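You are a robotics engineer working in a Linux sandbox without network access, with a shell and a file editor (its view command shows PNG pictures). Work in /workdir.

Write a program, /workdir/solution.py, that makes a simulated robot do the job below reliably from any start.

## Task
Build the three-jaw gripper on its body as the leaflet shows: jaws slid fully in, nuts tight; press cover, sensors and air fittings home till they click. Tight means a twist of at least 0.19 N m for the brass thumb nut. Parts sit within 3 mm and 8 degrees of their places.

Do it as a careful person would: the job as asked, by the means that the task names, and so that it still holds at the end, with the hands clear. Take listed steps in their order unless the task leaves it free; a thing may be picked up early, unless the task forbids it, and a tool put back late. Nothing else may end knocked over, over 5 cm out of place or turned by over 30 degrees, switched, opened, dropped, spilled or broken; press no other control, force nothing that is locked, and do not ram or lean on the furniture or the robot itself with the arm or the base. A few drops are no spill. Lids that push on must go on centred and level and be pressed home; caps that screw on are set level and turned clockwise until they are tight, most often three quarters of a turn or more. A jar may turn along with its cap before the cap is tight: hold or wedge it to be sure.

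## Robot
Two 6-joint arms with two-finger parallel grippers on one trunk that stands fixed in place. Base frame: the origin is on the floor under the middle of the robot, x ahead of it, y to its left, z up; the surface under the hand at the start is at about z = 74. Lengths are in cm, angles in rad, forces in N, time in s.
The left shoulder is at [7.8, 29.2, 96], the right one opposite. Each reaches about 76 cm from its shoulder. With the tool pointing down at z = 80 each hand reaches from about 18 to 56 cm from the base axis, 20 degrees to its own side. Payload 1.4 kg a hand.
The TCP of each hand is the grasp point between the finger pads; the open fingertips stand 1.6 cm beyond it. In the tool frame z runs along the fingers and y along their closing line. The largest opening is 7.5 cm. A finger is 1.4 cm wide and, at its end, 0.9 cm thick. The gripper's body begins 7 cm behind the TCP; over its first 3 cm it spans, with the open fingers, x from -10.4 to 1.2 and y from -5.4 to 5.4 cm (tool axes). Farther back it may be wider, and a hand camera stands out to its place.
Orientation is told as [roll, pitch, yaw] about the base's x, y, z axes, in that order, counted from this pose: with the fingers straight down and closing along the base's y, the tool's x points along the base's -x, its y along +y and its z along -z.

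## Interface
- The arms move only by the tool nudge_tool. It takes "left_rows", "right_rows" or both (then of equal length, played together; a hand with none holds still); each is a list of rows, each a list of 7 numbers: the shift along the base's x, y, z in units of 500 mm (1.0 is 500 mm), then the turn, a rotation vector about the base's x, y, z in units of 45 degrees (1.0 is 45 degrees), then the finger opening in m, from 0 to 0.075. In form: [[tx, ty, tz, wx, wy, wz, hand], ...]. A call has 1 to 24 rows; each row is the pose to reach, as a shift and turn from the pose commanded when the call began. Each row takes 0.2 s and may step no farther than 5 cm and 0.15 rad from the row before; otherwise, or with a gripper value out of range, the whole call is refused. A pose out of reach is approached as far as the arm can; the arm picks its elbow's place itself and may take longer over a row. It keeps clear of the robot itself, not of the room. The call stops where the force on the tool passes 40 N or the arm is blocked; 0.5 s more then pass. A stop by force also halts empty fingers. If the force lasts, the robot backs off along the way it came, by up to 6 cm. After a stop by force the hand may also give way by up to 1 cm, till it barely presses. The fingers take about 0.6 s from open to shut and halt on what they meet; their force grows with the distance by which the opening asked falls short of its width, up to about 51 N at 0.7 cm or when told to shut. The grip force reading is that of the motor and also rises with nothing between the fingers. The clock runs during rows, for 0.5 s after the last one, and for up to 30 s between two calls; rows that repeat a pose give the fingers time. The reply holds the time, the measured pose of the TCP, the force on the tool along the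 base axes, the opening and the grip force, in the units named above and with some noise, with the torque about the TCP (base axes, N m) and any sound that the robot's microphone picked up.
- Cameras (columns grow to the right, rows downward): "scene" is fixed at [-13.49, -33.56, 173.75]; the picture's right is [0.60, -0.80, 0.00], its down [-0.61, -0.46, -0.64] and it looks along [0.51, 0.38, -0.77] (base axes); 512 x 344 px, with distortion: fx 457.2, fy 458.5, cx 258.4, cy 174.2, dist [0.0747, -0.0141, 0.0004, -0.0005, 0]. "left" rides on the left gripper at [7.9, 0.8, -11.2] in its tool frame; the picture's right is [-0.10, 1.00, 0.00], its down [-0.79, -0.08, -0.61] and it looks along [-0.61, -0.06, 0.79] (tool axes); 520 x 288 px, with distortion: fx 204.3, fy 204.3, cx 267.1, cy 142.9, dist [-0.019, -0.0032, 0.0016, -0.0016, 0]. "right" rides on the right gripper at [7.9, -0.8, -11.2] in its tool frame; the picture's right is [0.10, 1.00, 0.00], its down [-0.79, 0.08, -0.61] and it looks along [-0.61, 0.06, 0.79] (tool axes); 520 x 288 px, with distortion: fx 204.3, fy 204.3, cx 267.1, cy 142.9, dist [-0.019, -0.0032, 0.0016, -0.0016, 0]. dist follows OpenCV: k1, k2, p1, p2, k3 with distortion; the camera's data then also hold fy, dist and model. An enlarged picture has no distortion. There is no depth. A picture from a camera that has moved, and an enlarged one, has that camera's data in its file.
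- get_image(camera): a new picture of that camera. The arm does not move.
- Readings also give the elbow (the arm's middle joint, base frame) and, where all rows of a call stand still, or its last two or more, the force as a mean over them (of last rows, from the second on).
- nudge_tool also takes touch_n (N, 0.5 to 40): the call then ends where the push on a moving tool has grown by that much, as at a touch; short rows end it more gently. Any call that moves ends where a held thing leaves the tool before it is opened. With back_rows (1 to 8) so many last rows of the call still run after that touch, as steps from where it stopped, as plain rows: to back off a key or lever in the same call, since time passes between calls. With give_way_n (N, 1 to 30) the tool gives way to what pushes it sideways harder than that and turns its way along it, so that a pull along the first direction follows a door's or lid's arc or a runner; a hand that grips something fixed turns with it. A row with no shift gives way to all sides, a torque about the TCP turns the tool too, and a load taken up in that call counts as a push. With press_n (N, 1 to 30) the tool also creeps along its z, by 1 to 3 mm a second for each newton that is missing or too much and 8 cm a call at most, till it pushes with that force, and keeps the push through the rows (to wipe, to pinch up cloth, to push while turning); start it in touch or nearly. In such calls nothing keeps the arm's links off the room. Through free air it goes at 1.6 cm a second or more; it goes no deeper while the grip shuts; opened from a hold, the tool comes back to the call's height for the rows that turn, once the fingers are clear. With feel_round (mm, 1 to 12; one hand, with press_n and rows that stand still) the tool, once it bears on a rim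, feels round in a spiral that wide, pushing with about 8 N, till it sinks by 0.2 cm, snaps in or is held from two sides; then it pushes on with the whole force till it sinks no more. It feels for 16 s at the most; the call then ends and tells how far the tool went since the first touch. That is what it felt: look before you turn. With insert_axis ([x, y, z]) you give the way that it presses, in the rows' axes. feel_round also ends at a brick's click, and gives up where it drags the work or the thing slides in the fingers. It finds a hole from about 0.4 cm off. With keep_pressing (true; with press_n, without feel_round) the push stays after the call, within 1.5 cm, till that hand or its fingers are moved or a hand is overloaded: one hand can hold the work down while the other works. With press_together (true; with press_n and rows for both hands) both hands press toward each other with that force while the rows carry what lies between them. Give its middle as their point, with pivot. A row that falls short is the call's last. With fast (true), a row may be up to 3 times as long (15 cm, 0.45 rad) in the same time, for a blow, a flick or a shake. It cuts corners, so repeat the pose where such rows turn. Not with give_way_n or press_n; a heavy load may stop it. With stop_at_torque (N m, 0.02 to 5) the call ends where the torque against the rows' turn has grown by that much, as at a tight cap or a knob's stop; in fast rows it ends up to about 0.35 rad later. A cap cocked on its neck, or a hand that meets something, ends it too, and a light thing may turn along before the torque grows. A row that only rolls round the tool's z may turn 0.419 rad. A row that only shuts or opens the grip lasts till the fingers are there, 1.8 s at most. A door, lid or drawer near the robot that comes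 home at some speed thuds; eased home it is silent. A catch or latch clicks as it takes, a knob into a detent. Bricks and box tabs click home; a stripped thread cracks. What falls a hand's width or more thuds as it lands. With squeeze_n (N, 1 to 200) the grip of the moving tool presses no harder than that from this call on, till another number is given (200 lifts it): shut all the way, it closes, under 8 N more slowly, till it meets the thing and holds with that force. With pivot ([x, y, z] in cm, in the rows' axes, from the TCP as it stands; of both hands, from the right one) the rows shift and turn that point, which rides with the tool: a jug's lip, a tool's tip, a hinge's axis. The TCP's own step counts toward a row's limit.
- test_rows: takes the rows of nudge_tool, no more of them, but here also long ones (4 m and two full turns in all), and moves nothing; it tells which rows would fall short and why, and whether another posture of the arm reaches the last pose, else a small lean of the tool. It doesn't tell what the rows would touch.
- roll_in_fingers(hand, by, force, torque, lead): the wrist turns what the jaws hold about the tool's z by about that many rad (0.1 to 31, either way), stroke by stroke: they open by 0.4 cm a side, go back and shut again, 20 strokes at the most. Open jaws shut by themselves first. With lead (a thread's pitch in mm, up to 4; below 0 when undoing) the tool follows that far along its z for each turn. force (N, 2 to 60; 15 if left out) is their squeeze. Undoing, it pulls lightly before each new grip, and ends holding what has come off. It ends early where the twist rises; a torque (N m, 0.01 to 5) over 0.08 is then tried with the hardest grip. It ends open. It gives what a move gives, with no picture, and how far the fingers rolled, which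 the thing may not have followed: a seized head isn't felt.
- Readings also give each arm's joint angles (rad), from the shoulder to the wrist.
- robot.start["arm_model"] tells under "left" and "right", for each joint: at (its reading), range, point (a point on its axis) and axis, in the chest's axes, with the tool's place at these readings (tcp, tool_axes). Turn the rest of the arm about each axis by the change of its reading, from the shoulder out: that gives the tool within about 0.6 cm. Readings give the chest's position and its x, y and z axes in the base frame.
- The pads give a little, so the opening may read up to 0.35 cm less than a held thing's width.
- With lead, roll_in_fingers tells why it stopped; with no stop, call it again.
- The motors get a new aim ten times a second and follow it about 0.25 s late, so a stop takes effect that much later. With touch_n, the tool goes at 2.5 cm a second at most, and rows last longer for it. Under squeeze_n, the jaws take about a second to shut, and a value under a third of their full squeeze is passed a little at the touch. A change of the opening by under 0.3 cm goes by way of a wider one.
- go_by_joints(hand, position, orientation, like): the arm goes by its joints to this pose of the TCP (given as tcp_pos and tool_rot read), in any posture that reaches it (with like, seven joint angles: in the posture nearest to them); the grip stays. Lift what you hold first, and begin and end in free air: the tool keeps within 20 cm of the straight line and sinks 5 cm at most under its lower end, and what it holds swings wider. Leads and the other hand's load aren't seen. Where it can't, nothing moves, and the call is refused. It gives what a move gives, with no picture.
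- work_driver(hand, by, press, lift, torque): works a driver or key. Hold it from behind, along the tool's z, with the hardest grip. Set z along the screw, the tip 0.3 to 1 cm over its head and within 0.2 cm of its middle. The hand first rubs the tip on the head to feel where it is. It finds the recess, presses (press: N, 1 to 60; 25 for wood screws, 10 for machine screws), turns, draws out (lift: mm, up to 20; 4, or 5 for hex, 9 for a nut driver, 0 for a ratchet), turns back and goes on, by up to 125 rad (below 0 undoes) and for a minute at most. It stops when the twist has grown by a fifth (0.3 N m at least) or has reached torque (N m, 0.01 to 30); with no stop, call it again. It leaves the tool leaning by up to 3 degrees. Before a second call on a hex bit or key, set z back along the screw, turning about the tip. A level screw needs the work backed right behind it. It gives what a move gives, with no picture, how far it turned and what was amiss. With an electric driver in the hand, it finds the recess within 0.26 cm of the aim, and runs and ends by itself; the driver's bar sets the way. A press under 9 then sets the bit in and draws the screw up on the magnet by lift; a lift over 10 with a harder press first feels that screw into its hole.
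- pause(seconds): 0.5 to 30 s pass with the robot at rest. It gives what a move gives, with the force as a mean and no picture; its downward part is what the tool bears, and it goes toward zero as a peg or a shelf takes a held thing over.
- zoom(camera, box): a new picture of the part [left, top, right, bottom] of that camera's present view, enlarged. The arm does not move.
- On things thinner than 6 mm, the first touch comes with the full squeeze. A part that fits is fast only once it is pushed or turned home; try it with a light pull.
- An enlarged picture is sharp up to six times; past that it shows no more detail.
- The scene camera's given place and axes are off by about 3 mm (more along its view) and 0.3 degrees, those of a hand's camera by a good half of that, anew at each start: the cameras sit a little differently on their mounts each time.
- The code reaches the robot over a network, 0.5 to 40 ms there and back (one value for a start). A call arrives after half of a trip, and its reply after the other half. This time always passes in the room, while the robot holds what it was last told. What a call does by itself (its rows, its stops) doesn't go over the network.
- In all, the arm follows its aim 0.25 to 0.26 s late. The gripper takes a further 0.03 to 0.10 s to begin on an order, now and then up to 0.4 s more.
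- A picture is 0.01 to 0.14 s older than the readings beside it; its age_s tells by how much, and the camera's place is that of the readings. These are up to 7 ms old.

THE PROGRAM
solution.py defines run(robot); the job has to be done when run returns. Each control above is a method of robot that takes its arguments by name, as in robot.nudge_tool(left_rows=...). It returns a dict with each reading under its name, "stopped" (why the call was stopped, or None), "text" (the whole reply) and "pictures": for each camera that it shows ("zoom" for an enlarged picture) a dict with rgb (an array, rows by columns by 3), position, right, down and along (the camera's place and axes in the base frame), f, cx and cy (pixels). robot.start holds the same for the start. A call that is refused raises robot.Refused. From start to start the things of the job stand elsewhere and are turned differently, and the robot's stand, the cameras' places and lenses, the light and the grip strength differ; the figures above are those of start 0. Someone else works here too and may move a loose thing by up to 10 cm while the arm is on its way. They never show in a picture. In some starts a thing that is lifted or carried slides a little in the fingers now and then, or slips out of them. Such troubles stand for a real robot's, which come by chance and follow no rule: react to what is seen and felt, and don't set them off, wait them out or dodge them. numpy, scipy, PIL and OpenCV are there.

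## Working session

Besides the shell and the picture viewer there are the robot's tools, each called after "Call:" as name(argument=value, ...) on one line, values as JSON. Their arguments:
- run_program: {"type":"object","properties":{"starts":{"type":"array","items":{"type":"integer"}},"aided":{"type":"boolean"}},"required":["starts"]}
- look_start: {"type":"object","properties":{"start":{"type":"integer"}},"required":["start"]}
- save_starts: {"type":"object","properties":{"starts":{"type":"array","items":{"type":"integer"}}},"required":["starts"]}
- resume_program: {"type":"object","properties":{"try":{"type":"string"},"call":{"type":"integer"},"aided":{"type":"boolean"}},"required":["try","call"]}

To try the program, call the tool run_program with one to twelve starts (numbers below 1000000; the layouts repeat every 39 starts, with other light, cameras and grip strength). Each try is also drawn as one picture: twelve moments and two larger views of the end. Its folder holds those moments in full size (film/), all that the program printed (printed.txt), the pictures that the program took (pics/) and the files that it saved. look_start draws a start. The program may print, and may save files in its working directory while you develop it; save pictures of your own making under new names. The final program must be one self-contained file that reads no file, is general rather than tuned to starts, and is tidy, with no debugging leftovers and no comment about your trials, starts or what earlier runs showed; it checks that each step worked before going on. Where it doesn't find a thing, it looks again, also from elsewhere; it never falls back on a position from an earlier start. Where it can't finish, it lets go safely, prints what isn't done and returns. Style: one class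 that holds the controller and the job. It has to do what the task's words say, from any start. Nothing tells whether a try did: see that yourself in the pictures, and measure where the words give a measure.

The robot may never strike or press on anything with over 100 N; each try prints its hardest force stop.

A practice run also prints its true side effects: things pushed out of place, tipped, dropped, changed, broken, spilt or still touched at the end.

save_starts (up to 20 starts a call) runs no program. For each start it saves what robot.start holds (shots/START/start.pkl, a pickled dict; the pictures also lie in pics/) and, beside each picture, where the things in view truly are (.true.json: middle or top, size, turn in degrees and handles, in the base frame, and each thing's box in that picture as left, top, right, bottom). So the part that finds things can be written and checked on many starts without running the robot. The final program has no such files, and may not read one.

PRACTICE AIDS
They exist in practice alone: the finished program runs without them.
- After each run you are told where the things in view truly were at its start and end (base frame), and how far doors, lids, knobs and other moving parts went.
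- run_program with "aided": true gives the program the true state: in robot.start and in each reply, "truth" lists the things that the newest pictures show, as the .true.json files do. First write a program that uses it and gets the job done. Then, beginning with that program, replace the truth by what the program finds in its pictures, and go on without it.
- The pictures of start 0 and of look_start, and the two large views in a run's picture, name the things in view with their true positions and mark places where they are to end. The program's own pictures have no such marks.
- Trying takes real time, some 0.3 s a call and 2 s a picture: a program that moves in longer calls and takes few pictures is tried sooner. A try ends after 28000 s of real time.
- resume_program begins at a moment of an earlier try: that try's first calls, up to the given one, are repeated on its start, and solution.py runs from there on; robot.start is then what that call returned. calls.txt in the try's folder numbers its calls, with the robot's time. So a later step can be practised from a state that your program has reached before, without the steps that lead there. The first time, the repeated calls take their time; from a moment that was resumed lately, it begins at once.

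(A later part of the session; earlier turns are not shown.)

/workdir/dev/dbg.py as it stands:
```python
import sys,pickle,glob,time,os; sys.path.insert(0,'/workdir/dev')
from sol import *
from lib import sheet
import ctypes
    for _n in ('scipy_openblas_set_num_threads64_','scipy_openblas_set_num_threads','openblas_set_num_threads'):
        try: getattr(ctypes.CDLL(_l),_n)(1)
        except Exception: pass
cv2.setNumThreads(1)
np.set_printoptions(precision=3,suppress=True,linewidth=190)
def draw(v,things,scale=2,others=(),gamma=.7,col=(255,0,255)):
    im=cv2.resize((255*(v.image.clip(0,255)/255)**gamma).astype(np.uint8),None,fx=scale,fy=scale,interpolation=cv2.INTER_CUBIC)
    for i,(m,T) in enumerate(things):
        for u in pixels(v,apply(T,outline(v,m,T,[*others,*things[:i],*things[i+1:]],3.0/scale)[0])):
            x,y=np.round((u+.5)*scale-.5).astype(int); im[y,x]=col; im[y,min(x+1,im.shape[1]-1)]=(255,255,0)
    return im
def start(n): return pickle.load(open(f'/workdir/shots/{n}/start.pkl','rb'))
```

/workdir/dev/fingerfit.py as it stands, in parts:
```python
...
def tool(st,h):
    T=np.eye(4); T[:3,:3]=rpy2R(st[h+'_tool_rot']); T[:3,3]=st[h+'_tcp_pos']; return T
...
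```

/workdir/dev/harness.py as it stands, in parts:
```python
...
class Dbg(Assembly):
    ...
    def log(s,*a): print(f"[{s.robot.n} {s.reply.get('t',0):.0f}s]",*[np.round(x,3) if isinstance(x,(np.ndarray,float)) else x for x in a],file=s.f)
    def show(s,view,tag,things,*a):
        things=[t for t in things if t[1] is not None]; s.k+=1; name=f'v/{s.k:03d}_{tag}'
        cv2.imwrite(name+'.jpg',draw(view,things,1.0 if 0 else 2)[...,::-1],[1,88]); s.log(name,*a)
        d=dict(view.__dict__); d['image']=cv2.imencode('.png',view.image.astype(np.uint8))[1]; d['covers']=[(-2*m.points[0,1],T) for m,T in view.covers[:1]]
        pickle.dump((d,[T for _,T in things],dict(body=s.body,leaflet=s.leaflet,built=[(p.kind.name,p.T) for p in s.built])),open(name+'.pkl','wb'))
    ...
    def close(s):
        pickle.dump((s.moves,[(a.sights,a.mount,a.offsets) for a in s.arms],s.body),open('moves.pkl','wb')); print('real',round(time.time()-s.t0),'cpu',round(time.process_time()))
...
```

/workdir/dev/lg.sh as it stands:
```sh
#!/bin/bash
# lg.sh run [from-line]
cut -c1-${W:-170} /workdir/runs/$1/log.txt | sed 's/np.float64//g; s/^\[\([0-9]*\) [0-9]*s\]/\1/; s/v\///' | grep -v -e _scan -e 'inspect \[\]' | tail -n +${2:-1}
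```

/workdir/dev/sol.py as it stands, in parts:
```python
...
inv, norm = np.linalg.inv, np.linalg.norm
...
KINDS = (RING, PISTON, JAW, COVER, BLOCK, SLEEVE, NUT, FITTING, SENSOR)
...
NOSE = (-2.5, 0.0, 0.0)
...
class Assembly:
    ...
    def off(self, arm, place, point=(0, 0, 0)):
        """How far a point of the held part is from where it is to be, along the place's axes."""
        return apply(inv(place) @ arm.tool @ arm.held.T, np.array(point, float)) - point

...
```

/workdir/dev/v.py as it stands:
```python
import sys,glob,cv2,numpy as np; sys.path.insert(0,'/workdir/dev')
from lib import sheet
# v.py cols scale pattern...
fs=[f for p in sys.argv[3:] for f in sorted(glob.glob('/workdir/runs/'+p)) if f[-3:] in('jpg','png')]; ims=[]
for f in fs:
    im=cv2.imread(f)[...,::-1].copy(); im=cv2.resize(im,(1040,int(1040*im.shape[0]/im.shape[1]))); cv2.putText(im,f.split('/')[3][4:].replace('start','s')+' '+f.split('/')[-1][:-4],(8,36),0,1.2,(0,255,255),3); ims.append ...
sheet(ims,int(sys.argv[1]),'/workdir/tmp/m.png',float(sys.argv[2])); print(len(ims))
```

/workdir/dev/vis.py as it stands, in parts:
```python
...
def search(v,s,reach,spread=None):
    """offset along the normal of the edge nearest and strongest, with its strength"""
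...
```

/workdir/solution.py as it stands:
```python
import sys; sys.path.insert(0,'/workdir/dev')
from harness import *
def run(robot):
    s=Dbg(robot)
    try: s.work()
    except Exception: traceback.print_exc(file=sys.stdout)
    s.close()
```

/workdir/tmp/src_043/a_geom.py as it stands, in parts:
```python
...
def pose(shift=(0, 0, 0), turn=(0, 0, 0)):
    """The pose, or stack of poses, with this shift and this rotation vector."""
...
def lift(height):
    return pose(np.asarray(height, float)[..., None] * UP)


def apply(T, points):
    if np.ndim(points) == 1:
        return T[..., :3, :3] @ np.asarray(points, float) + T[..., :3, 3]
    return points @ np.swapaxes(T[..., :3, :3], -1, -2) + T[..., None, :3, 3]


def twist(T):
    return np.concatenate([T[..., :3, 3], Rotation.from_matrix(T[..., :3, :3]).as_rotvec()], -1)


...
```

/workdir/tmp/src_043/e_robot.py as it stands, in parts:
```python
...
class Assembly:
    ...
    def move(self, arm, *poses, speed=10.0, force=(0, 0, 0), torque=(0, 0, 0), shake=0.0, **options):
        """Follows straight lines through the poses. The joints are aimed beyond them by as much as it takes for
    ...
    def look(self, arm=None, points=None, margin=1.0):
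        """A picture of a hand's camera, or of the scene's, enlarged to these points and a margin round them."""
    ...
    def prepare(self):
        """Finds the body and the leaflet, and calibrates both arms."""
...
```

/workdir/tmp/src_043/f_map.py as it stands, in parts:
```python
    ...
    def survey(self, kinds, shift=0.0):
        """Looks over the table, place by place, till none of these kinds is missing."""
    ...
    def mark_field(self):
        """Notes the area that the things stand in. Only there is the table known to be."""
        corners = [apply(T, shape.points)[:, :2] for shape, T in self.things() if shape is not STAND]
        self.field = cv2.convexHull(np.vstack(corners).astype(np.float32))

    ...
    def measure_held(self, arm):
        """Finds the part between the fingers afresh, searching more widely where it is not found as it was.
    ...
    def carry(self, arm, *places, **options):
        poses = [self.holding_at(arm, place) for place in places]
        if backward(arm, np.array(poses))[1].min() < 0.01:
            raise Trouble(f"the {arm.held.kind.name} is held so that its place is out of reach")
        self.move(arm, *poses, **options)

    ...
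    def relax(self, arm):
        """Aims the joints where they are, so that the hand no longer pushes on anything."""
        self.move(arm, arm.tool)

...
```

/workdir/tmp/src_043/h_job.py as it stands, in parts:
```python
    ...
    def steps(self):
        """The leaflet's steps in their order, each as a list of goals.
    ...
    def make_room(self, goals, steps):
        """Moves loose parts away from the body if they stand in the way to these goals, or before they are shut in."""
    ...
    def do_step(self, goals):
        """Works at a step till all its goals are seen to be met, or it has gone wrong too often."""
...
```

```bash
cd /workdir && python3 - <<'E'
import glob,re
for d in sorted(glob.glob('runs/043_*')+glob.glob('runs/039_*')):
    L=open(d+'/log.txt').read().splitlines(); out=[]; 
    for l in L:
        m=re.search(r'gripped jaw (\w+) \S+ \S+ pitch (\S+)',l)
        if m: out.append('\n    %s p%.0f'%(m.group(1)[0],float(m.group(2))))
        m=re.search(r'land (\S+) \[\s*(\S+)\s+(\S+)\s+(\S+)\s*\]',l)
        if m: face=float(m.group(1)); out.append('L(%.1f)'%float(m.group(4)))
        m=re.search(r'shove \((.*?)\) \[\s*(\S+)',l)
        if m: out.append(('s' if m.group(1).startswith('-4') else 'w' if m.group(1).startswith('-5') else 'y')+'%.2f'%(face-float(m.group(2))))
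        if '] push' in l and out and not out[-1].startswith('P'): out.append('P')
        if '] push' in l and out[-1].startswith('P'): out[-1]+='.'
        if 'STEP DONE jaw' in l: break
    print(d[-12:],' '.join(out))
E
```

```text
/039_start66 
    l p16 L(-0.3) s1.44 P.. 
    l p25 L(-0.3) s1.38 P.. 
    l p11 L(-0.3) s1.43 P..
/039_start78 
    l p18 L(-0.2) s1.33 P.. 
    l p17 L(-0.4) s1.91 P.. 
    l p30 L(-0.2) s1.50 P..
/039_start79 
    l p12 L(-0.6) s1.64 P.. 
    l p12 L(-0.3) s1.40 P.. 
    l p24 L(-0.5) s0.35 s0.35 s0.34 y0.25 y0.28 y0.25 y0.63 P........ L(-0.4) s1.54 P..
/039_start80 
/039_start81 
    l p15 L(-0.1) s1.63 P.. 
    l p17 L(-0.2) s1.46 P.. 
    l p25 L(-0.1) s1.58 P..
/039_start82 
    l p13 L(-0.1) s1.55 P.. 
    l p12 L(-0.3) s0.35 s0.35 s0.35 y0.22 y0.30 y0.28 y0.28 y0.38 y0.26 L(-0.2) s1.87 P.. 
    l p12 L(-0.3) s1.37 P..
/039_start84 
    l p19 L(-0.3) s1.71 P.. 
    l p30 L(-0.4) s1.64 P.. 
    l p30 
    l p30 L(-0.1) s1.56 P..
/039_start86 
    r p12 L(-0.3) s1.44 P.. 
    r p12 L(-0.3) s1.05 P.. 
    l p37 L(-0.3) s0.34 s0.35 y0.29 y0.25 y0.26 y0.28 y0.30 y0.23 L(-0.4) s0.33 s0.34 s0.37 s0.35 y0.25 y0.23 y0.27 y0.23 y0.34 y0.24 L(-0.5) s0.34 s0.34 s0.35 s0.35 s0.34 y0.29 y0.24 y0.29 y0.24 y0.48 P........ 
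    l p30 L(-0.4) s0.31 s0.32 y0.22 y0.22 y0.23 y0.21 y0.35 y0.54 P...
/039_start87 
    l p11 L(-0.1) s1.39 P.. 
    l p17 L(-0.2) s1.76 P.. 
    l p17 L(-0.2) s0.35 s0.35 y0.23 y0.33 y0.19 y0.24 y0.33 y0.33 L(-0.1) s1.53 P..
/039_start89 
    l p11 L(-0.3) s1.55 P.. 
    l p17 L(-0.2) s1.34 P.. 
    l p24 L(-0.2) s1.49 P..
/039_start90 
    r p12 L(-0.3) s1.48 P.. 
    l p11 L(-0.3) s1.38 P.. 
    l p29 
    l p24 L(-0.4) s1.65 P..
/039_start92 
    l p17 L(-0.3) s1.81 P.. 
    l p24 L(-0.4) s1.66 P.. 
    l p34 L(-0.4) s1.50 P..
043_start132 
    l p11 L(-0.4) s1.46 P.. 
    l p17 L(-0.5) s1.76 P.. 
    l p21 L(0.1) s1.71 P..
043_start134 
    l p12 L(-0.2) s1.63 P.. 
    l p6 L(0.2) s2.20 P. 
    l p-15 L(0.0) s1.24 P..
043_start135 
    l p18 L(-0.3) s1.44 P.. 
    l p29 L(-0.4) s0.19 s1.58 P.. 
    l p36 L(-0.4) s0.29 s0.29 s1.62 P..
043_start136 
    l p12 L(-0.3) s1.44 P.. 
    l p19 L(-0.1) s1.56 P.. 
    l p18 
    l p24 L(0.1) s2.06 P..
043_start137 
    l p18 L(-0.2) s1.60 P.. 
    l p12 L(-0.3) s1.72 P.. 
    l p49 L(-0.3) s0.34 w0.39 w0.39 w0.40 w0.36 L(-0.3) s0.34 w0.40 w0.38 w0.40 w0.38 L(-0.3) s0.33 w0.36 w0.35 w0.40 w0.33 
    l p24 L(-0.4) s1.81 P..
043_start139 
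    l p16 L(-0.2) s1.46 P.. 
    l p12 L(-0.3) s1.50 P.. 
    r p24 L(-0.4) s1.89 P..
043_start140 
    l p18 L(-0.3) s1.28 P.. 
    l p17 L(-0.2) s1.34 P.. 
    l p-4 L(-0.2) s1.48 P..
043_start141 
    l p18 L(-0.2) s1.54 P.. 
    l p23 L(-0.3) s1.73 P.. 
    l p25 L(-0.3) s0.65 P........ L(-1.1) L(-0.3) s0.99 P........ 
    r p11 L(-0.1) s1.92 P..
043_start142 
    l p23 L(-0.2) s1.65 P.. 
    l p34 L(-0.3) s1.92 P.. 
    r p37 L(-0.4) s0.31 w0.39 w0.41 w0.40 w0.38 L(-0.4) s0.28 s1.41 P........
043_start145 
    l p19 L(-0.2) s1.92 P.. 
    l p12 L(-0.2) s1.57 P.. 
    l p35 L(-0.3) s0.34 w0.39 w0.38 w0.38 w0.40 L(-0.3) s0.33 w0.40 w0.38 w0.38 w0.34 L(-0.3) s0.31 w0.40 w0.39 w0.38 w0.36 
    l p23 L(-0.2) s0.38 w1.60 P..
043_start146 
    l p18 L(-0.3) s0.17 s1.41 P.. 
    r p18 L(-0.3) s0.37 w0.43 w0.44 w0.43 w0.42 L(-0.3) s0.35 w0.41 w0.40 w0.41 w0.40 L(-0.3) s1.68 P.. 
    r p18 L(-0.3) s1.52 P..
043_start147 
    r p12 L(-0.3) s1.27 P.. 
    r p19 L(-0.2) s1.87 P.. 
    l p30 L(-0.2) s1.83 P..
```

```bash
cd /workdir && cat > dev/jawtest.py <<'E'
import sys; sys.path.insert(0,'/workdir/dev')
from harness import *
class Done(Exception): pass
class T(Dbg):
    mapped=0
    def shove(s,arm,seat,force,face,shake=0.6,roll=0.0):
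        if force==(-5,0,-2) and s.mapped<1:
            s.mapped+=1
            v=s.look(arm,apply(seat,np.array([[1.,0,0],[4,0,1]])),1.0); s.show(v,'jam',[])
            _,y0,ledge=s.off(arm,seat,NOSE); c=np.array([face-2.5,0,0])
            for p,r,dy,yaw in ((0,0,0,0),(-.04,0,0,0),(0,.035,0,0),(0,-.035,0,0),(.04,0,0,0),(-.08,0,0,0),(0,0,.2,0),(0,0,-.2,0),(0,0,.4,0),(0,0,-.4,0),(-.04,.035,0,0),(-.04,-.035,0,0),(0,0,0,0)):
                S=seat@pose(c)@pose(turn=(r,p,yaw))@pose(-c); shift=0.
                if s.off(arm,seat,NOSE)[0]<face-.45:
                    s.relax(arm); s.move(arm,pose((face+.5-s.off(arm,seat,NOSE)[0])*seat[:3,0])@arm.tool,speed=2,force=1.5*seat[:3,0])
                for _ in range(3):
                    spot=S@pose((face+0.3,y0+dy+shift,ledge))
                    s.carry(arm,spot@lift(0.6),speed=1.5,shake=0.7)
                    s.carry(arm,spot@pose((-0.3,0,0.3)),spot@pose((-0.6,0,-0.4)),speed=1.5)
                    e=s.off(arm,S,NOSE)[1]-y0-dy; shift-=0.6*np.clip(e,-.4,.4)
                    if abs(e)<0.09: break
                a=s.off(arm,seat,NOSE)
                ok=Dbg.shove(s,arm,S,(-4,0,-2.5),face)
                s.log('VARIANT',(p,r,dy),ok,a,s.off(arm,seat,NOSE),twist(inv(seat)@arm.tool@arm.held.T)[3:])
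            s.measure_held(arm)
            raise Done
        return Dbg.shove(s,arm,seat,force,face,shake,roll)
    def go(s):
        s.prepare(); s.survey(KINDS); s.mark_field(); steps=s.steps()
        for goals in steps[:3]: s.make_room(goals,steps); s.do_step(goals)
def run(robot):
    s=T(robot)
    try: s.go()
    except Done: pass
    except Exception: traceback.print_exc(file=sys.stdout)
    s.close()
E
cp dev/jawtest.py solution.py
```

```text
(no output)
```

Call:
run_program(starts=[145,137,146,142,86])

```text
start 145: the program ran to its end; ended at 430 s after 319 calls; force stops 0; side effects: tg jaw2 is still touched; picture: runs/044_start145/film.png
truly, at the start (base frame, cm): red buffer ring middle [39.9, 31.9, 74.6], turned 165.0 degrees; steel piston middle [39.6, -4.8, 75.7], turned -136.0 degrees; dark steel jaw middle [34.7, 44.7, 76.9], turned -138.0 degrees; blue stepped block middle [33.4, 36.8, 75.1], turned -173.0 degrees; green grip sleeve middle [27.3, -16.7, 75.1], turned 57.0 degrees; dark steel jaw middle [35.7, 54.8, 76.9], turned -8.0 degrees; blue stepped block middle [46.4, 27.2, 75.1], turned 37.0 degrees; green grip sleeve middle [59.3, -16.0, 75.1], turned -142.0 degrees; dark steel jaw middle [55.0, 5.4, 76.9], turned 144.0 degrees; blue stepped block middle [60.5, 42.6, 75.1], turned 152.0 degrees; green grip sleeve middle [39.5, -10.8, 75.1], turned 83.0 degrees; black round cover middle [31.7, 21.4, 74.7], turned 148.0 degrees; brass thumb nut middle [32.0, -20.3, 74.7], turned 66.0 degrees; brass thumb nut middle [48.5, -0.2, 74.7], turned 74.0 degrees; brass thumb nut middle [54.9, -5.5, 74.7], turned 100.0 degrees; orange sensor middle [57.5, -24.3, 76.7], turned 106.0 degrees
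truly, at the end (base frame, cm): steel piston middle [44.0, 10.0, 79.1], turned -130.0 degrees; dark steel jaw middle [42.4, 12.8, 81.1], turned 121.0 degrees; blue stepped block middle [33.4, 36.8, 75.1], turned -173.0 degrees; green grip sleeve middle [27.3, -16.7, 75.1], turned 57.0 degrees; dark steel jaw middle [42.4, 7.2, 81.1], turned -120.0 degrees; blue stepped block middle [46.4, 27.2, 75.1], turned 37.0 degrees; green grip sleeve middle [59.3, -16.0, 75.1], turned -142.0 degrees; dark steel jaw middle [50.8, 10.3, 81.2], turned 1.0 degrees; blue stepped block middle [60.5, 42.6, 75.1], turned 152.0 degrees; green grip sleeve middle [39.5, -10.8, 75.1], turned 83.0 degrees; black round cover middle [31.7, 21.4, 74.7], turned 148.0 degrees; brass thumb nut middle [32.0, -20.3, 74.7], turned 66.0 degrees; brass thumb nut middle [48.5, -0.2, 74.7], turned 74.0 degrees; brass thumb nut middle [54.9, -5.5, 74.7], turned 100.0 degrees; orange sensor middle [57.5, -24.3, 76.7], turned 106.0 degrees; orange sensor middle [50.7, -29.6, 76.7], turned -69.0 degrees
real 741 cpu 60

start 137: the program ran to its end; ended at 408 s after 319 calls; force stops 0; side effects: tg jaw2 is still touched; picture: runs/044_start137/film.png
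truly, at the start (base frame, cm): red buffer ring middle [32.8, 26.8, 74.6], turned 70.0 degrees; steel piston middle [62.3, 19.5, 75.7], turned -56.0 degrees; dark steel jaw middle [51.1, 33.0, 76.9], turned -16.0 degrees; blue stepped block middle [38.3, 37.5, 75.1], turned -33.0 degrees; green grip sleeve middle [44.4, -11.9, 75.1], turned 94.0 degrees; dark steel jaw middle [32.7, 41.3, 76.9], turned 168.0 degrees; blue stepped block middle [30.5, 10.0, 75.1], turned 50.0 degrees; green grip sleeve middle [30.5, 4.5, 75.1], turned -43.0 degrees; dark steel jaw middle [60.6, 34.6, 76.9], turned 168.0 degrees; blue stepped block middle [58.5, 28.6, 75.1], turned -1.0 degrees; green grip sleeve middle [39.8, -8.1, 75.1], turned 121.0 degrees; black round cover middle [62.9, 44.5, 74.7], turned -50.0 degrees; brass thumb nut middle [29.7, -14.8, 74.7], turned -172.0 degrees; brass thumb nut middle [61.6, 1.3, 74.7], turned 5.0 degrees; brass thumb nut middle [40.9, -18.4, 74.7], turned -27.0 degrees; orange sensor middle [50.6, -21.8, 76.7], turned -64.0 degrees
truly, at the end (base frame, cm): steel piston middle [49.0, 10.0, 79.1], turned -70.0 degrees; dark steel jaw middle [47.3, 7.2, 81.1], turned -120.0 degrees; blue stepped block middle [38.3, 37.5, 75.1], turned -33.0 degrees; green grip sleeve middle [44.4, -11.9, 75.1], turned 94.0 degrees; dark steel jaw middle [47.4, 12.8, 81.1], turned 121.0 degrees; blue stepped block middle [30.5, 10.0, 75.1], turned 50.0 degrees; green grip sleeve middle [30.5, 4.5, 75.1], turned -43.0 degrees; dark steel jaw middle [55.8, 10.6, 81.2], turned 0.0 degrees; blue stepped block middle [58.5, 28.6, 75.1], turned -1.0 degrees; green grip sleeve middle [39.8, -8.1, 75.1], turned 121.0 degrees; black round cover middle [62.9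, 44.5, 74.7], turned -50.0 degrees; brass thumb nut middle [29.7, -14.8, 74.7], turned -172.0 degrees; brass thumb nut middle [61.6, 1.3, 74.7], turned 5.0 degrees; brass thumb nut middle [40.9, -18.4, 74.7], turned -27.0 degrees; orange sensor middle [50.6, -21.8, 76.7], turned -64.0 degrees; orange sensor middle [40.1, -26.8, 76.7], turned 46.0 degrees
real 699 cpu 61

start 146: the program ran to its end; ended at 304 s after 271 calls; force stops 0; side effects: none; picture: runs/044_start146/film.png
truly, at the start (base frame, cm): red buffer ring middle [33.5, 25.1, 74.6], turned 151.0 degrees; steel piston middle [61.5, 31.2, 75.7], turned 164.0 degrees; dark steel jaw middle [47.5, 9.6, 76.9], turned 98.0 degrees; blue stepped block middle [21.3, 24.6, 75.1], turned -91.0 degrees; green grip sleeve middle [53.4, -11.2, 75.1], turned 165.0 degrees; dark steel jaw middle [29.8, 6.2, 76.9], turned 50.0 degrees; blue stepped block middle [57.6, 20.2, 75.1], turned 63.0 degrees; green grip sleeve middle [35.9, -43.6, 75.1], turned -148.0 degrees; dark steel jaw middle [48.7, -0.8, 76.9], turned -59.0 degrees; blue stepped block middle [22.9, 17.7, 75.1], turned -101.0 degrees; green grip sleeve middle [40.0, -26.2, 75.1], turned -14.0 degrees; black round cover middle [40.8, 13.3, 74.7], turned -21.0 degrees; brass thumb nut middle [33.4, -18.2, 74.7], turned -133.0 degrees; brass thumb nut middle [51.5, -15.3, 74.7], turned -86.0 degrees; brass thumb nut middle [23.7, 4.2, 74.7], turned 55.0 degrees; orange sensor middle [23.9, -8.5, 76.7], turned 76.0 degrees
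truly, at the end (base frame, cm): steel piston middle [39.0, -5.0, 79.1], turned 111.0 degrees; dark steel jaw middle [37.3, -2.1, 81.1], turned 120.0 degrees; blue stepped block middle [21.3, 24.6, 75.1], turned -91.0 degrees; green grip sleeve middle [53.4, -11.2, 75.1], turned 165.0 degrees; dark steel jaw middle [42.3, -5.0, 81.1], turned 0.0 degrees; blue stepped block middle [57.6, 20.2, 75.1], turned 63.0 degrees; green grip sleeve middle [35.9, -43.6, 75.1], turned -148.0 degrees; dark steel jaw middle [37.4, -7.8, 81.1], turned -120.0 degrees; blue stepped block middle [22.9, 17.7, 75.1], turned -101.0 degrees; green grip sleeve middle [40.0, -26.2, 75.1], turned -14.0 degrees; black round cover middle [40.8, 13.3, 74.7], turned -21.0 degrees; brass thumb nut middle [33.4, -18.2, 74.7], turned -133.0 degrees; brass thumb nut middle [51.5, -15.3, 74.7], turned -86.0 degrees; brass thumb nut middle [23.7, 4.2, 74.7], turned 55.0 degrees; orange sensor middle [23.9, -8.5, 76.7], turned 76.0 degrees; orange sensor middle [42.6, -14.2, 76.7], turned -103.0 degrees
real 563 cpu 59

start 142: the program ran to its end; ended at 379 s after 313 calls; force stops 0; side effects: none; picture: runs/044_start142/film.png
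truly, at the start (base frame, cm): red buffer ring middle [41.1, 32.9, 74.6], turned -95.0 degrees; steel piston middle [49.3, -19.3, 75.7], turned 146.0 degrees; dark steel jaw middle [43.9, 40.2, 76.9], turned 92.0 degrees; blue stepped block middle [63.0, 34.4, 75.1], turned -75.0 degrees; green grip sleeve middle [33.0, -35.0, 75.1], turned 163.0 degrees; dark steel jaw middle [48.8, 10.4, 76.9], turned -6.0 degrees; blue stepped block middle [32.2, 25.3, 75.1], turned 95.0 degrees; green grip sleeve middle [62.1, -21.0, 75.1], turned 62.0 degrees; dark steel jaw middle [59.1, 16.3, 76.9], turned -129.0 degrees; blue stepped block middle [38.2, 11.9, 75.1], turned 8.0 degrees; green grip sleeve middle [59.3, -14.7, 75.1], turned -37.0 degrees; black round cover middle [60.1, 7.8, 74.7], turned 57.0 degrees; brass thumb nut middle [33.9, 5.0, 74.7], turned -157.0 degrees; brass thumb nut middle [42.7, -25.2, 74.7], turned 176.0 degrees; brass thumb nut middle [42.1, -34.3, 74.7], turned -78.0 degrees; orange sensor middle [40.7, -17.9, 76.7], turned 27.0 degrees
truly, at the end (base frame, cm): steel piston middle [49.0, -5.0, 79.1], turned 167.0 degrees; dark steel jaw middle [47.3, -2.1, 81.1], turned 120.0 degrees; blue stepped block middle [63.0, 34.4, 75.1], turned -75.0 degrees; green grip sleeve middle [33.0, -35.0, 75.1], turned 163.0 degrees; dark steel jaw middle [52.2, -5.0, 81.1], turned 1.0 degrees; blue stepped block middle [32.2, 25.3, 75.1], turned 95.0 degrees; green grip sleeve middle [62.1, -21.0, 75.1], turned 62.0 degrees; dark steel jaw middle [47.3, -7.8, 81.1], turned -120.0 degrees; blue stepped block middle [38.2, 11.9, 75.1], turned 8.0 degrees; green grip sleeve middle [59.3, -14.7, 75.1], turned -37.0 degrees; black round cover middle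 [60.1, 7.8, 74.7], turned 57.0 degrees; brass thumb nut middle [33.9, 5.0, 74.7], turned -157.0 degrees; brass thumb nut middle [42.7, -25.2, 74.7], turned 176.0 degrees; brass thumb nut middle [42.1, -34.3, 74.7], turned -78.0 degrees; orange sensor middle [40.7, -17.9, 76.7], turned 27.0 degrees; orange sensor middle [43.4, -40.1, 76.7], turned 16.0 degrees
Trouble: the fingers did not close on the jaw.
real 654 cpu 62

start 86: the program ran to its end; ended at 436 s after 325 calls; force stops 0; side effects: tg jaw0 is still touched; picture: runs/044_start86/film.png
truly, at the start (base frame, cm): red buffer ring middle [40.2, 35.7, 74.6], turned 169.0 degrees; steel piston middle [40.9, 28.2, 75.7], turned 58.0 degrees; dark steel jaw middle [31.6, 23.7, 76.9], turned 147.0 degrees; blue stepped block middle [26.9, 30.9, 75.1], turned -60.0 degrees; green grip sleeve middle [31.1, -31.1, 75.1], turned -94.0 degrees; dark steel jaw middle [25.1, -0.5, 76.9], turned -46.0 degrees; blue stepped block middle [37.7, 21.3, 75.1], turned -31.0 degrees; green grip sleeve middle [41.6, -40.0, 75.1], turned 5.0 degrees; dark steel jaw middle [28.2, 6.9, 76.9], turned -89.0 degrees; blue stepped block middle [46.4, 35.2, 75.1], turned 159.0 degrees; green grip sleeve middle [58.3, -37.9, 75.1], turned 45.0 degrees; black round cover middle [38.3, 12.0, 74.7], turned 96.0 degrees; brass thumb nut middle [40.4, -23.7, 74.7], turned -114.0 degrees; brass thumb nut middle [60.3, -26.7, 74.7], turned -111.0 degrees; brass thumb nut middle [38.1, -17.7, 74.7], turned 102.0 degrees; orange sensor middle [30.1, -6.1, 76.7], turned 99.0 degrees
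truly, at the end (base frame, cm): steel piston middle [44.0, -5.0, 79.1], turned -64.0 degrees; dark steel jaw middle [50.8, -4.5, 81.2], turned 2.0 degrees; blue stepped block middle [26.9, 30.9, 75.1], turned -60.0 degrees; green grip sleeve middle [31.1, -31.1, 75.1], turned -94.0 degrees; dark steel jaw middle [42.4, -2.2, 81.1], turned 121.0 degrees; blue stepped block middle [37.7, 21.3, 75.1], turned -31.0 degrees; green grip sleeve middle [41.6, -40.0, 75.1], turned 5.0 degrees; dark steel jaw middle [42.4, -7.8, 81.1], turned -120.0 degrees; blue stepped block middle [46.4, 35.2, 75.1], turned 159.0 degrees; green grip sleeve middle [58.3, -37.9, 75.1], turned 45.0 degrees; brass thumb nut middle [40.4, -23.7, 74.7], turned -114.0 degrees; brass thumb nut middle [60.3, -26.7, 74.7], turned -111.0 degrees; brass thumb nut middle [38.1, -17.7, 74.7], turned 102.0 degrees; orange sensor middle [30.1, -6.1, 76.7], turned 99.0 degrees; orange sensor middle [36.3, -29.8, 76.7], turned 141.0 degrees; blue air fitting middle [26.1, -19.3, 76.0], turned -140.0 degrees
real 710 cpu 63
```

```bash
cd /workdir && for r in 145 137 86; do echo == $r; W=150 dev/lg.sh 044_start$r | tac | sed '/gripped jaw/q' | tac | grep -E 'VARIANT|land|_body|_held|hop'; done; python3 dev/v.py 3 0.5 '044_start145/v/*jam*' '044_start137/v/*jam*' '044_start86/v/*jam*'; ls runs/044_start137/v | tail -14 | grep jpg
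```

```text
== 145
252 112_held 0.732 0.741 [-0.041 -0.056  0.029  0.001 -0.    -0.002] [ 0.018 -0.056  1.131]
256 113_held 0.794 0.805 [ 0.195  0.013 -0.135 -0.002 -0.002 -0.004] [-0.065 -0.043  1.354]
257 114_body 0.638 [ 0.021 -0.087 -0.064 -0.01  -0.001  0.001]
259 115_held 0.812 0.817 [ 0.013  0.006 -0.01  -0.004  0.    -0.005] [-0.07  -0.037  1.37 ]
260 116_body 0.641 [ 0.077  0.049 -0.033  0.    -0.     0.001]
262 land 3.441 [ 3.442  0.122 -0.324] -0.263
263 hop -0.263 [ 3.539 -0.24  -0.245]
268 VARIANT (0, 0, 0) False [ 3.477 -0.205 -0.288] [ 3.118 -0.201 -0.326] [ 0.003  0.006 -0.   ]
271 VARIANT (-0.04, 0, 0) False [ 3.495 -0.182 -0.279] [ 3.151 -0.137 -0.326] [ 0.001 -0.032  0.001]
274 VARIANT (0, 0.035, 0) False [ 3.566 -0.172 -0.258] [ 3.114 -0.114 -0.278] [0.04  0.011 0.001]
277 VARIANT (0, -0.035, 0) False [ 3.529 -0.177 -0.261] [ 3.132 -0.143 -0.278] [-0.026  0.011  0.001]
280 VARIANT (0.04, 0, 0) False [ 3.476 -0.161 -0.256] [ 3.111 -0.109 -0.283] [ 0.004  0.047 -0.002]
283 VARIANT (-0.08, 0, 0) False [ 3.512 -0.178 -0.293] [ 3.178 -0.141 -0.33 ] [-0.    -0.072 -0.   ]
286 VARIANT (0, 0, 0.2) False [ 3.475  0.061 -0.251] [ 3.097  0.108 -0.304] [ 0.007  0.009 -0.002]
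291 VARIANT (0, 0, -0.2) True [ 3.445 -0.34  -0.26 ] [ 1.716 -0.434 -0.202] [0.001 0.061 0.002]
298 VARIANT (0, 0, 0.4) False [ 3.472  0.199 -0.276] [ 3.117  0.215 -0.324] [0.002 0.007 0.   ]
301 VARIANT (0, 0, -0.4) True [ 3.521 -0.505 -0.262] [ 1.718 -0.395 -0.212] [0.007 0.06  0.   ]
308 VARIANT (-0.04, 0.035, 0) True [ 3.469 -0.169 -0.258] [ 1.404 -0.305 -0.273] [ 0.035  0.03  -0.003]
313 VARIANT (-0.04, -0.035, 0) True [ 1.939 -0.147 -0.258] [ 1.42  -0.353 -0.307] [-0.028 -0.024  0.001]
318 VARIANT (0, 0, 0) False [ 3.472 -0.189 -0.278] [ 3.116 -0.108 -0.321] [ 0.006  0.01  -0.001]
319 118_held 0.821 0.813 [ 0.064  0.007 -0.031 -0.002 -0.004  0.009] [-0.105 -0.03   1.432]
== 137
259 121_held 0.784 0.795 [ 0.005 -0.031  0.009 -0.     0.001 -0.004] [-0.138 -0.031  1.213]
263 122_held 0.728 0.749 [ 0.261 -0.005 -0.078 -0.001 -0.003 -0.003] [-0.25  -0.036  1.46 ]
264 123_body 0.646 [ 0.08  -0.139 -0.078  0.    -0.006  0.001]
266 124_held 0.747 0.741 [ 0.014 -0.001 -0.005 -0.    -0.002 -0.004] [-0.256 -0.037  1.474]
267 125_body 0.66 [ 0.175  0.049 -0.045  0.001 -0.006  0.006]
269 land 3.531 [ 3.56   0.264 -0.337] -0.304
270 hop -0.304 [ 3.514 -0.198 -0.274]
271 hop -0.304 [ 3.592 -0.272 -0.259]
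276 VARIANT (0, 0, 0) False [ 3.65  -0.207 -0.257] [ 3.21  -0.145 -0.312] [0.003 0.015 0.001]
279 VARIANT (-0.04, 0, 0) False [ 3.606 -0.168 -0.259] [ 3.225 -0.157 -0.347] [ 0.002 -0.029  0.002]
282 VARIANT (0, 0.035, 0) False [ 3.626 -0.2   -0.238] [ 3.182 -0.169 -0.316] [0.037 0.017 0.004]
285 VARIANT (0, -0.035, 0) False [ 3.616 -0.185 -0.246] [ 3.214 -0.152 -0.306] [-0.028  0.011  0.003]
288 VARIANT (0.04, 0, 0) False [ 3.6   -0.179 -0.25 ] [ 3.17  -0.109 -0.28 ] [0.002 0.056 0.003]
291 VARIANT (-0.08, 0, 0) False [ 3.631 -0.205 -0.249] [ 3.276 -0.169 -0.371] [ 0.002 -0.069  0.004]
294 VARIANT (0, 0, 0.2) False [ 3.604  0.068 -0.264] [ 3.178  0.094 -0.347] [0.005 0.013 0.004]
297 VARIANT (0, 0, -0.2) False [ 3.533 -0.324 -0.236] [ 3.18  -0.279 -0.33 ] [0.006 0.011 0.003]
300 VARIANT (0, 0, 0.4) False [ 3.621  0.24  -0.26 ] [ 3.184  0.26  -0.28 ] [0.002 0.015 0.006]
303 VARIANT (0, 0, -0.4) True [ 3.601 -0.58  -0.239] [ 1.815 -0.699 -0.217] [-0.001  0.061 -0.003]
312 VARIANT (-0.04, 0.035, 0) False [ 3.692 -0.074 -0.221] [ 3.211 -0.048 -0.316] [ 0.038 -0.022  0.003]
315 VARIANT (-0.04, -0.035, 0) False [ 3.655 -0.172 -0.168] [ 3.25  -0.149 -0.286] [-0.029 -0.024  0.001]
318 VARIANT (0, 0, 0) False [ 3.628 -0.199 -0.245] [ 3.2   -0.134 -0.342] [0.004 0.015 0.002]
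319 127_held 0.766 0.763 [-0.042  0.002  0.014  0.001 -0.007 -0.018] [-0.238 -0.034  1.434]
== 86
261 118_held 0.698 0.706 [-0.022 -0.035  0.006  0.     0.     0.016] [ 0.007 -0.035  1.04 ]
264 119_held 0.815 0.821 [ 0.26  -0.061 -0.19   0.002 -0.001 -0.015] [-0.093 -0.096  1.346]
265 120_body 0.697 [-0.19  -0.134 -0.056 -0.005  0.008 -0.002]
267 121_held 0.777 0.805 [ 0.06  -0.034 -0.037 -0.001  0.001 -0.009] [-0.12  -0.131  1.411]
268 122_body 0.674 [-0.06  -0.037 -0.078 -0.008  0.003  0.005]
270 land 3.51 [ 3.466  0.247 -0.419] -0.362
271 hop -0.362 [ 3.543 -0.325 -0.306]
276 VARIANT (0, 0, 0) False [ 3.632 -0.232 -0.256] [ 3.208 -0.093 -0.401] [0.005 0.01  0.001]
279 VARIANT (-0.04, 0, 0) False [ 3.607 -0.223 -0.254] [ 3.271 -0.128 -0.411] [ 0.005 -0.032  0.004]
282 VARIANT (0, 0.035, 0) False [ 3.672 -0.196 -0.267] [ 3.223 -0.029 -0.392] [0.038 0.013 0.001]
285 VARIANT (0, -0.035, 0) False [ 3.654 -0.214 -0.21 ] [ 3.246 -0.189 -0.343] [-0.034  0.012 -0.   ]
288 VARIANT (0.04, 0, 0) False [ 3.557 -0.259 -0.27 ] [ 3.176 -0.148 -0.371] [ 0.003  0.048 -0.002]
295 VARIANT (-0.08, 0, 0) False [ 4.039 -0.409 -0.334] [ 3.358 -0.188 -0.432] [ 0.004 -0.061  0.   ]
298 VARIANT (0, 0, 0.2) False [ 3.51  -0.05  -0.292] [ 3.189  0.135 -0.413] [0.008 0.008 0.003]
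301 VARIANT (0, 0, -0.2) True [ 3.6   -0.437 -0.296] [ 2.04  -0.537 -0.307] [-0.002  0.047 -0.012]
306 VARIANT (0, 0, 0.4) False [ 3.591  0.092 -0.264] [ 3.171  0.217 -0.393] [0.003 0.01  0.003]
309 VARIANT (0, 0, -0.4) True [ 3.582 -0.683 -0.289] [ 1.931 -0.565 -0.293] [ 0.006  0.053 -0.009]
316 VARIANT (-0.04, 0.035, 0) True [ 3.566 -0.257 -0.281] [ 1.554 -0.364 -0.346] [ 0.035  0.022 -0.015]
321 VARIANT (-0.04, -0.035, 0) False [ 4.07  -0.22  -0.316] [ 3.318 -0.105 -0.341] [-0.03  -0.024 -0.001]
324 VARIANT (0, 0, 0) False [ 3.528 -0.226 -0.227] [ 3.192 -0.017 -0.384] [0.005 0.007 0.003]
325 124_held 0.829 0.816 [ 0.034  0.091  0.006 -0.003 -0.009  0.022] [-0.151 -0.04   1.426]
3
121_held.jpg
122_held.jpg
123_body.jpg
124_held.jpg
125_body.jpg
126_jam.jpg
127_held.jpg
```

View /workdir/tmp/m.png

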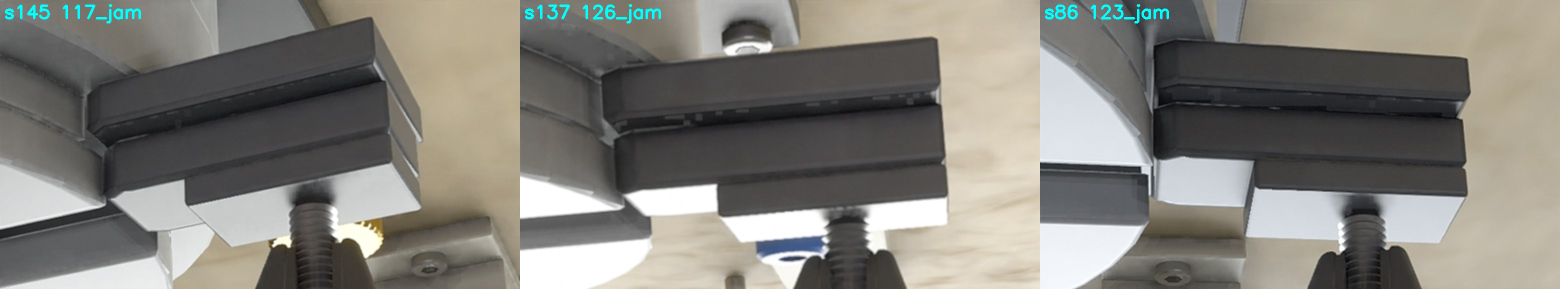

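```bash
cd /workdir && python3 - <<'E'
import glob,re,numpy as np
R=[]
for d in sorted(glob.glob('runs/043_*')+glob.glob('runs/039_*')+glob.glob('runs/038_*')+glob.glob('runs/044_*')):
    for l in open(d+'/log.txt'):
        m=re.search(r'gripped jaw (\w+) \S+ \S+ pitch (\S+)',l)
        if m: p=float(m.group(2))
        m=re.search(r'land (\S+) \[\s*(\S+)\s+(\S+)\s+(\S+)\s*\] (\S+)',l)
        if m: face,z,mid=float(m.group(1)),float(m.group(4)),float(m.group(5))
        m=re.search(r'shove \((.*?)\) \[\s*(\S+)\s+(\S+)',l)
        if m and face-float(m.group(2))>1.1: R.append((p,z,mid,float(m.group(3))))
R=np.array(R); print(len(R))
for lo,hi in((-20,14),(14,21),(21,27),(27,60)):
    S=R[(R[:,0]>lo)&(R[:,0]<=hi)]; k=(S[:,2]@S[:,3])/(S[:,2]@S[:,2]); print(lo,hi,len(S),'slope %.2f res %.3f  res1 %.3f'%(k,np.std(S[:,3]-k*S[:,2]),np.sqrt(np.mean((S[:,3]-S[:,2])**2))))
S=R[np.argsort(R[:,2])]; print(' '.join('%.2f/%.2f'%(a,b) for a,b in S[:,2:]))
E
```

```text
114
-20 14 34 slope 0.54 res 0.085  res1 0.092
14 21 33 slope 0.21 res 0.093  res1 0.123
21 27 18 slope 0.85 res 0.111  res1 0.112
27 60 29 slope 1.53 res 0.159  res1 0.198
-0.36/-0.38 -0.36/-0.54 -0.36/-0.56 -0.34/-0.51 -0.30/-0.70 -0.29/-0.34 -0.27/-0.55 -0.26/-0.43 -0.26/-0.31 -0.26/-0.34 -0.26/-0.40 -0.26/-0.35 -0.25/-0.36 -0.20/-0.03 -0.16/0.03 -0.15/-0.14 -0.15/-0.10 -0.12/-0.03 -0.12/-0.20 -0.11/-0.23 -0.11/-0.05 -0.09/-0.10 -0.09/-0.12 -0.09/-0.21 -0.09/0.00 -0.08/-0.04 -0.08/0.13 -0.08/-0.20 -0.08/0.01 -0.08/0.19 -0.08/-0.10 -0.08/0.01 -0.07/-0.02 -0.07/0.10 -0.07/0.03 -0.07/-0.07 -0.07/0.10 -0.07/0.16 -0.07/0.00 -0.06/-0.04 -0.06/0.02 -0.05/-0.06 -0.04/-0.04 -0.04/-0.00 -0.04/0.19 -0.04/-0.00 -0.04/-0.03 -0.03/-0.21 -0.03/-0.13 -0.03/0.00 -0.03/0.01 -0.02/-0.06 -0.01/0.13 -0.01/-0.26 -0.01/0.11 -0.01/-0.12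 -0.00/0.11 -0.00/0.10 -0.00/-0.08 -0.00/-0.20 0.00/-0.03 0.00/-0.17 0.01/-0.03 0.01/-0.03 0.01/-0.02 0.01/0.03 0.01/0.26 0.02/0.10 0.02/-0.03 0.02/0.07 0.03/-0.08 0.04/0.03 0.05/-0.14 0.05/0.14 0.06/0.14 0.06/-0.14 0.06/0.18 0.07/-0.03 0.07/0.10 0.07/-0.11 0.07/0.24 0.08/0.03 0.08/0.11 0.08/-0.01 0.08/0.30 0.08/0.20 0.09/-0.04 0.09/-0.00 0.09/-0.03 0.09/0.08 0.09/0.10 0.09/0.09 0.10/0.09 0.10/-0.11 0.10/0.08 0.11/-0.00 0.11/0.14 0.12/0.22 0.13/0.02 0.13/0.03 0.14/0.04 0.15/0.07 0.15/0.06 0.15/-0.10 0.17/0.20 0.18/0.11 0.18/0.11 0.19/-0.04 0.21/0.49 0.22/0.68 0.22/0.24 0.24/0.54 0.26/0.17 0.31/0.27
```

```bash
cd /workdir && python3 - <<'E'
import glob,re,numpy as np
R=[]
f=lambda s:np.array(s.split(),float)
for d in sorted(glob.glob('runs/043_*')+glob.glob('runs/039_*')+glob.glob('runs/038_*')):
    mid=None;n=0
    for l in open(d+'/log.txt'):
        m=re.search(r'gripped (\w+) (\w+) \S+ \S+ pitch (\S+)',l)
        if m: k,p=m.group(1),float(m.group(3)); mid=None; n=0
        m=re.search(r'dip \(.*?\) \[(.*?)\]',l)
        if m:
            v=f(m.group(1)); n+=1
            if np.hypot(*v[:2])>0.02 and (mid is None or v[4]>-0.34): mid=v[:2]
        m=re.search(r'(lower|press \d+) \[(.*?)\]',l)
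        if m and n: 
            v=f(m.group(2)); R.append((k,p,n,mid,v[:2])); n=0
import collections
for lo,hi in((-50,14),(14,27),(27,38),(38,70)):
    S=[r for r in R if lo<r[1]<=hi]; print(lo,hi,len(S),'dips mean %.1f max %d'%(np.mean([r[2] for r in S]),max(r[2] for r in S)),collections.Counter(r[0] for r in S).most_common(4))
    S=[r for r in S if r[3] is not None and np.hypot(*r[3])>0.08]
    print('   ',' '.join('%.2f/%.2f'%(np.hypot(*r[3]),r[4]@r[3]/np.hypot(*r[3])) for r in S[:22]))
E
```

```text
-50 14 118 dips mean 1.8 max 11 [('block', 49), ('piston', 16), ('sensor', 16), ('cover', 16)]
    0.12/0.12 0.08/0.10 0.16/-0.08 0.09/-0.04 0.13/0.19 0.10/0.08 0.12/0.01 0.10/0.10 0.11/0.22 0.09/0.17
14 27 181 dips mean 1.8 max 17 [('sleeve', 62), ('fitting', 43), ('block', 33), ('sensor', 29)]
    0.16/0.07 0.20/0.12 0.18/-0.05 0.14/-0.03 0.15/-0.01 0.12/-0.02 0.12/0.10 0.09/0.12
27 38 60 dips mean 2.3 max 23 [('sleeve', 21), ('block', 19), ('sensor', 9), ('fitting', 8)]
    0.09/-0.11 0.23/0.08 0.11/0.02 0.09/0.51
38 70 16 dips mean 1.9 max 6 [('cover', 7), ('sensor', 6), ('block', 2), ('fitting', 1)]
    
```

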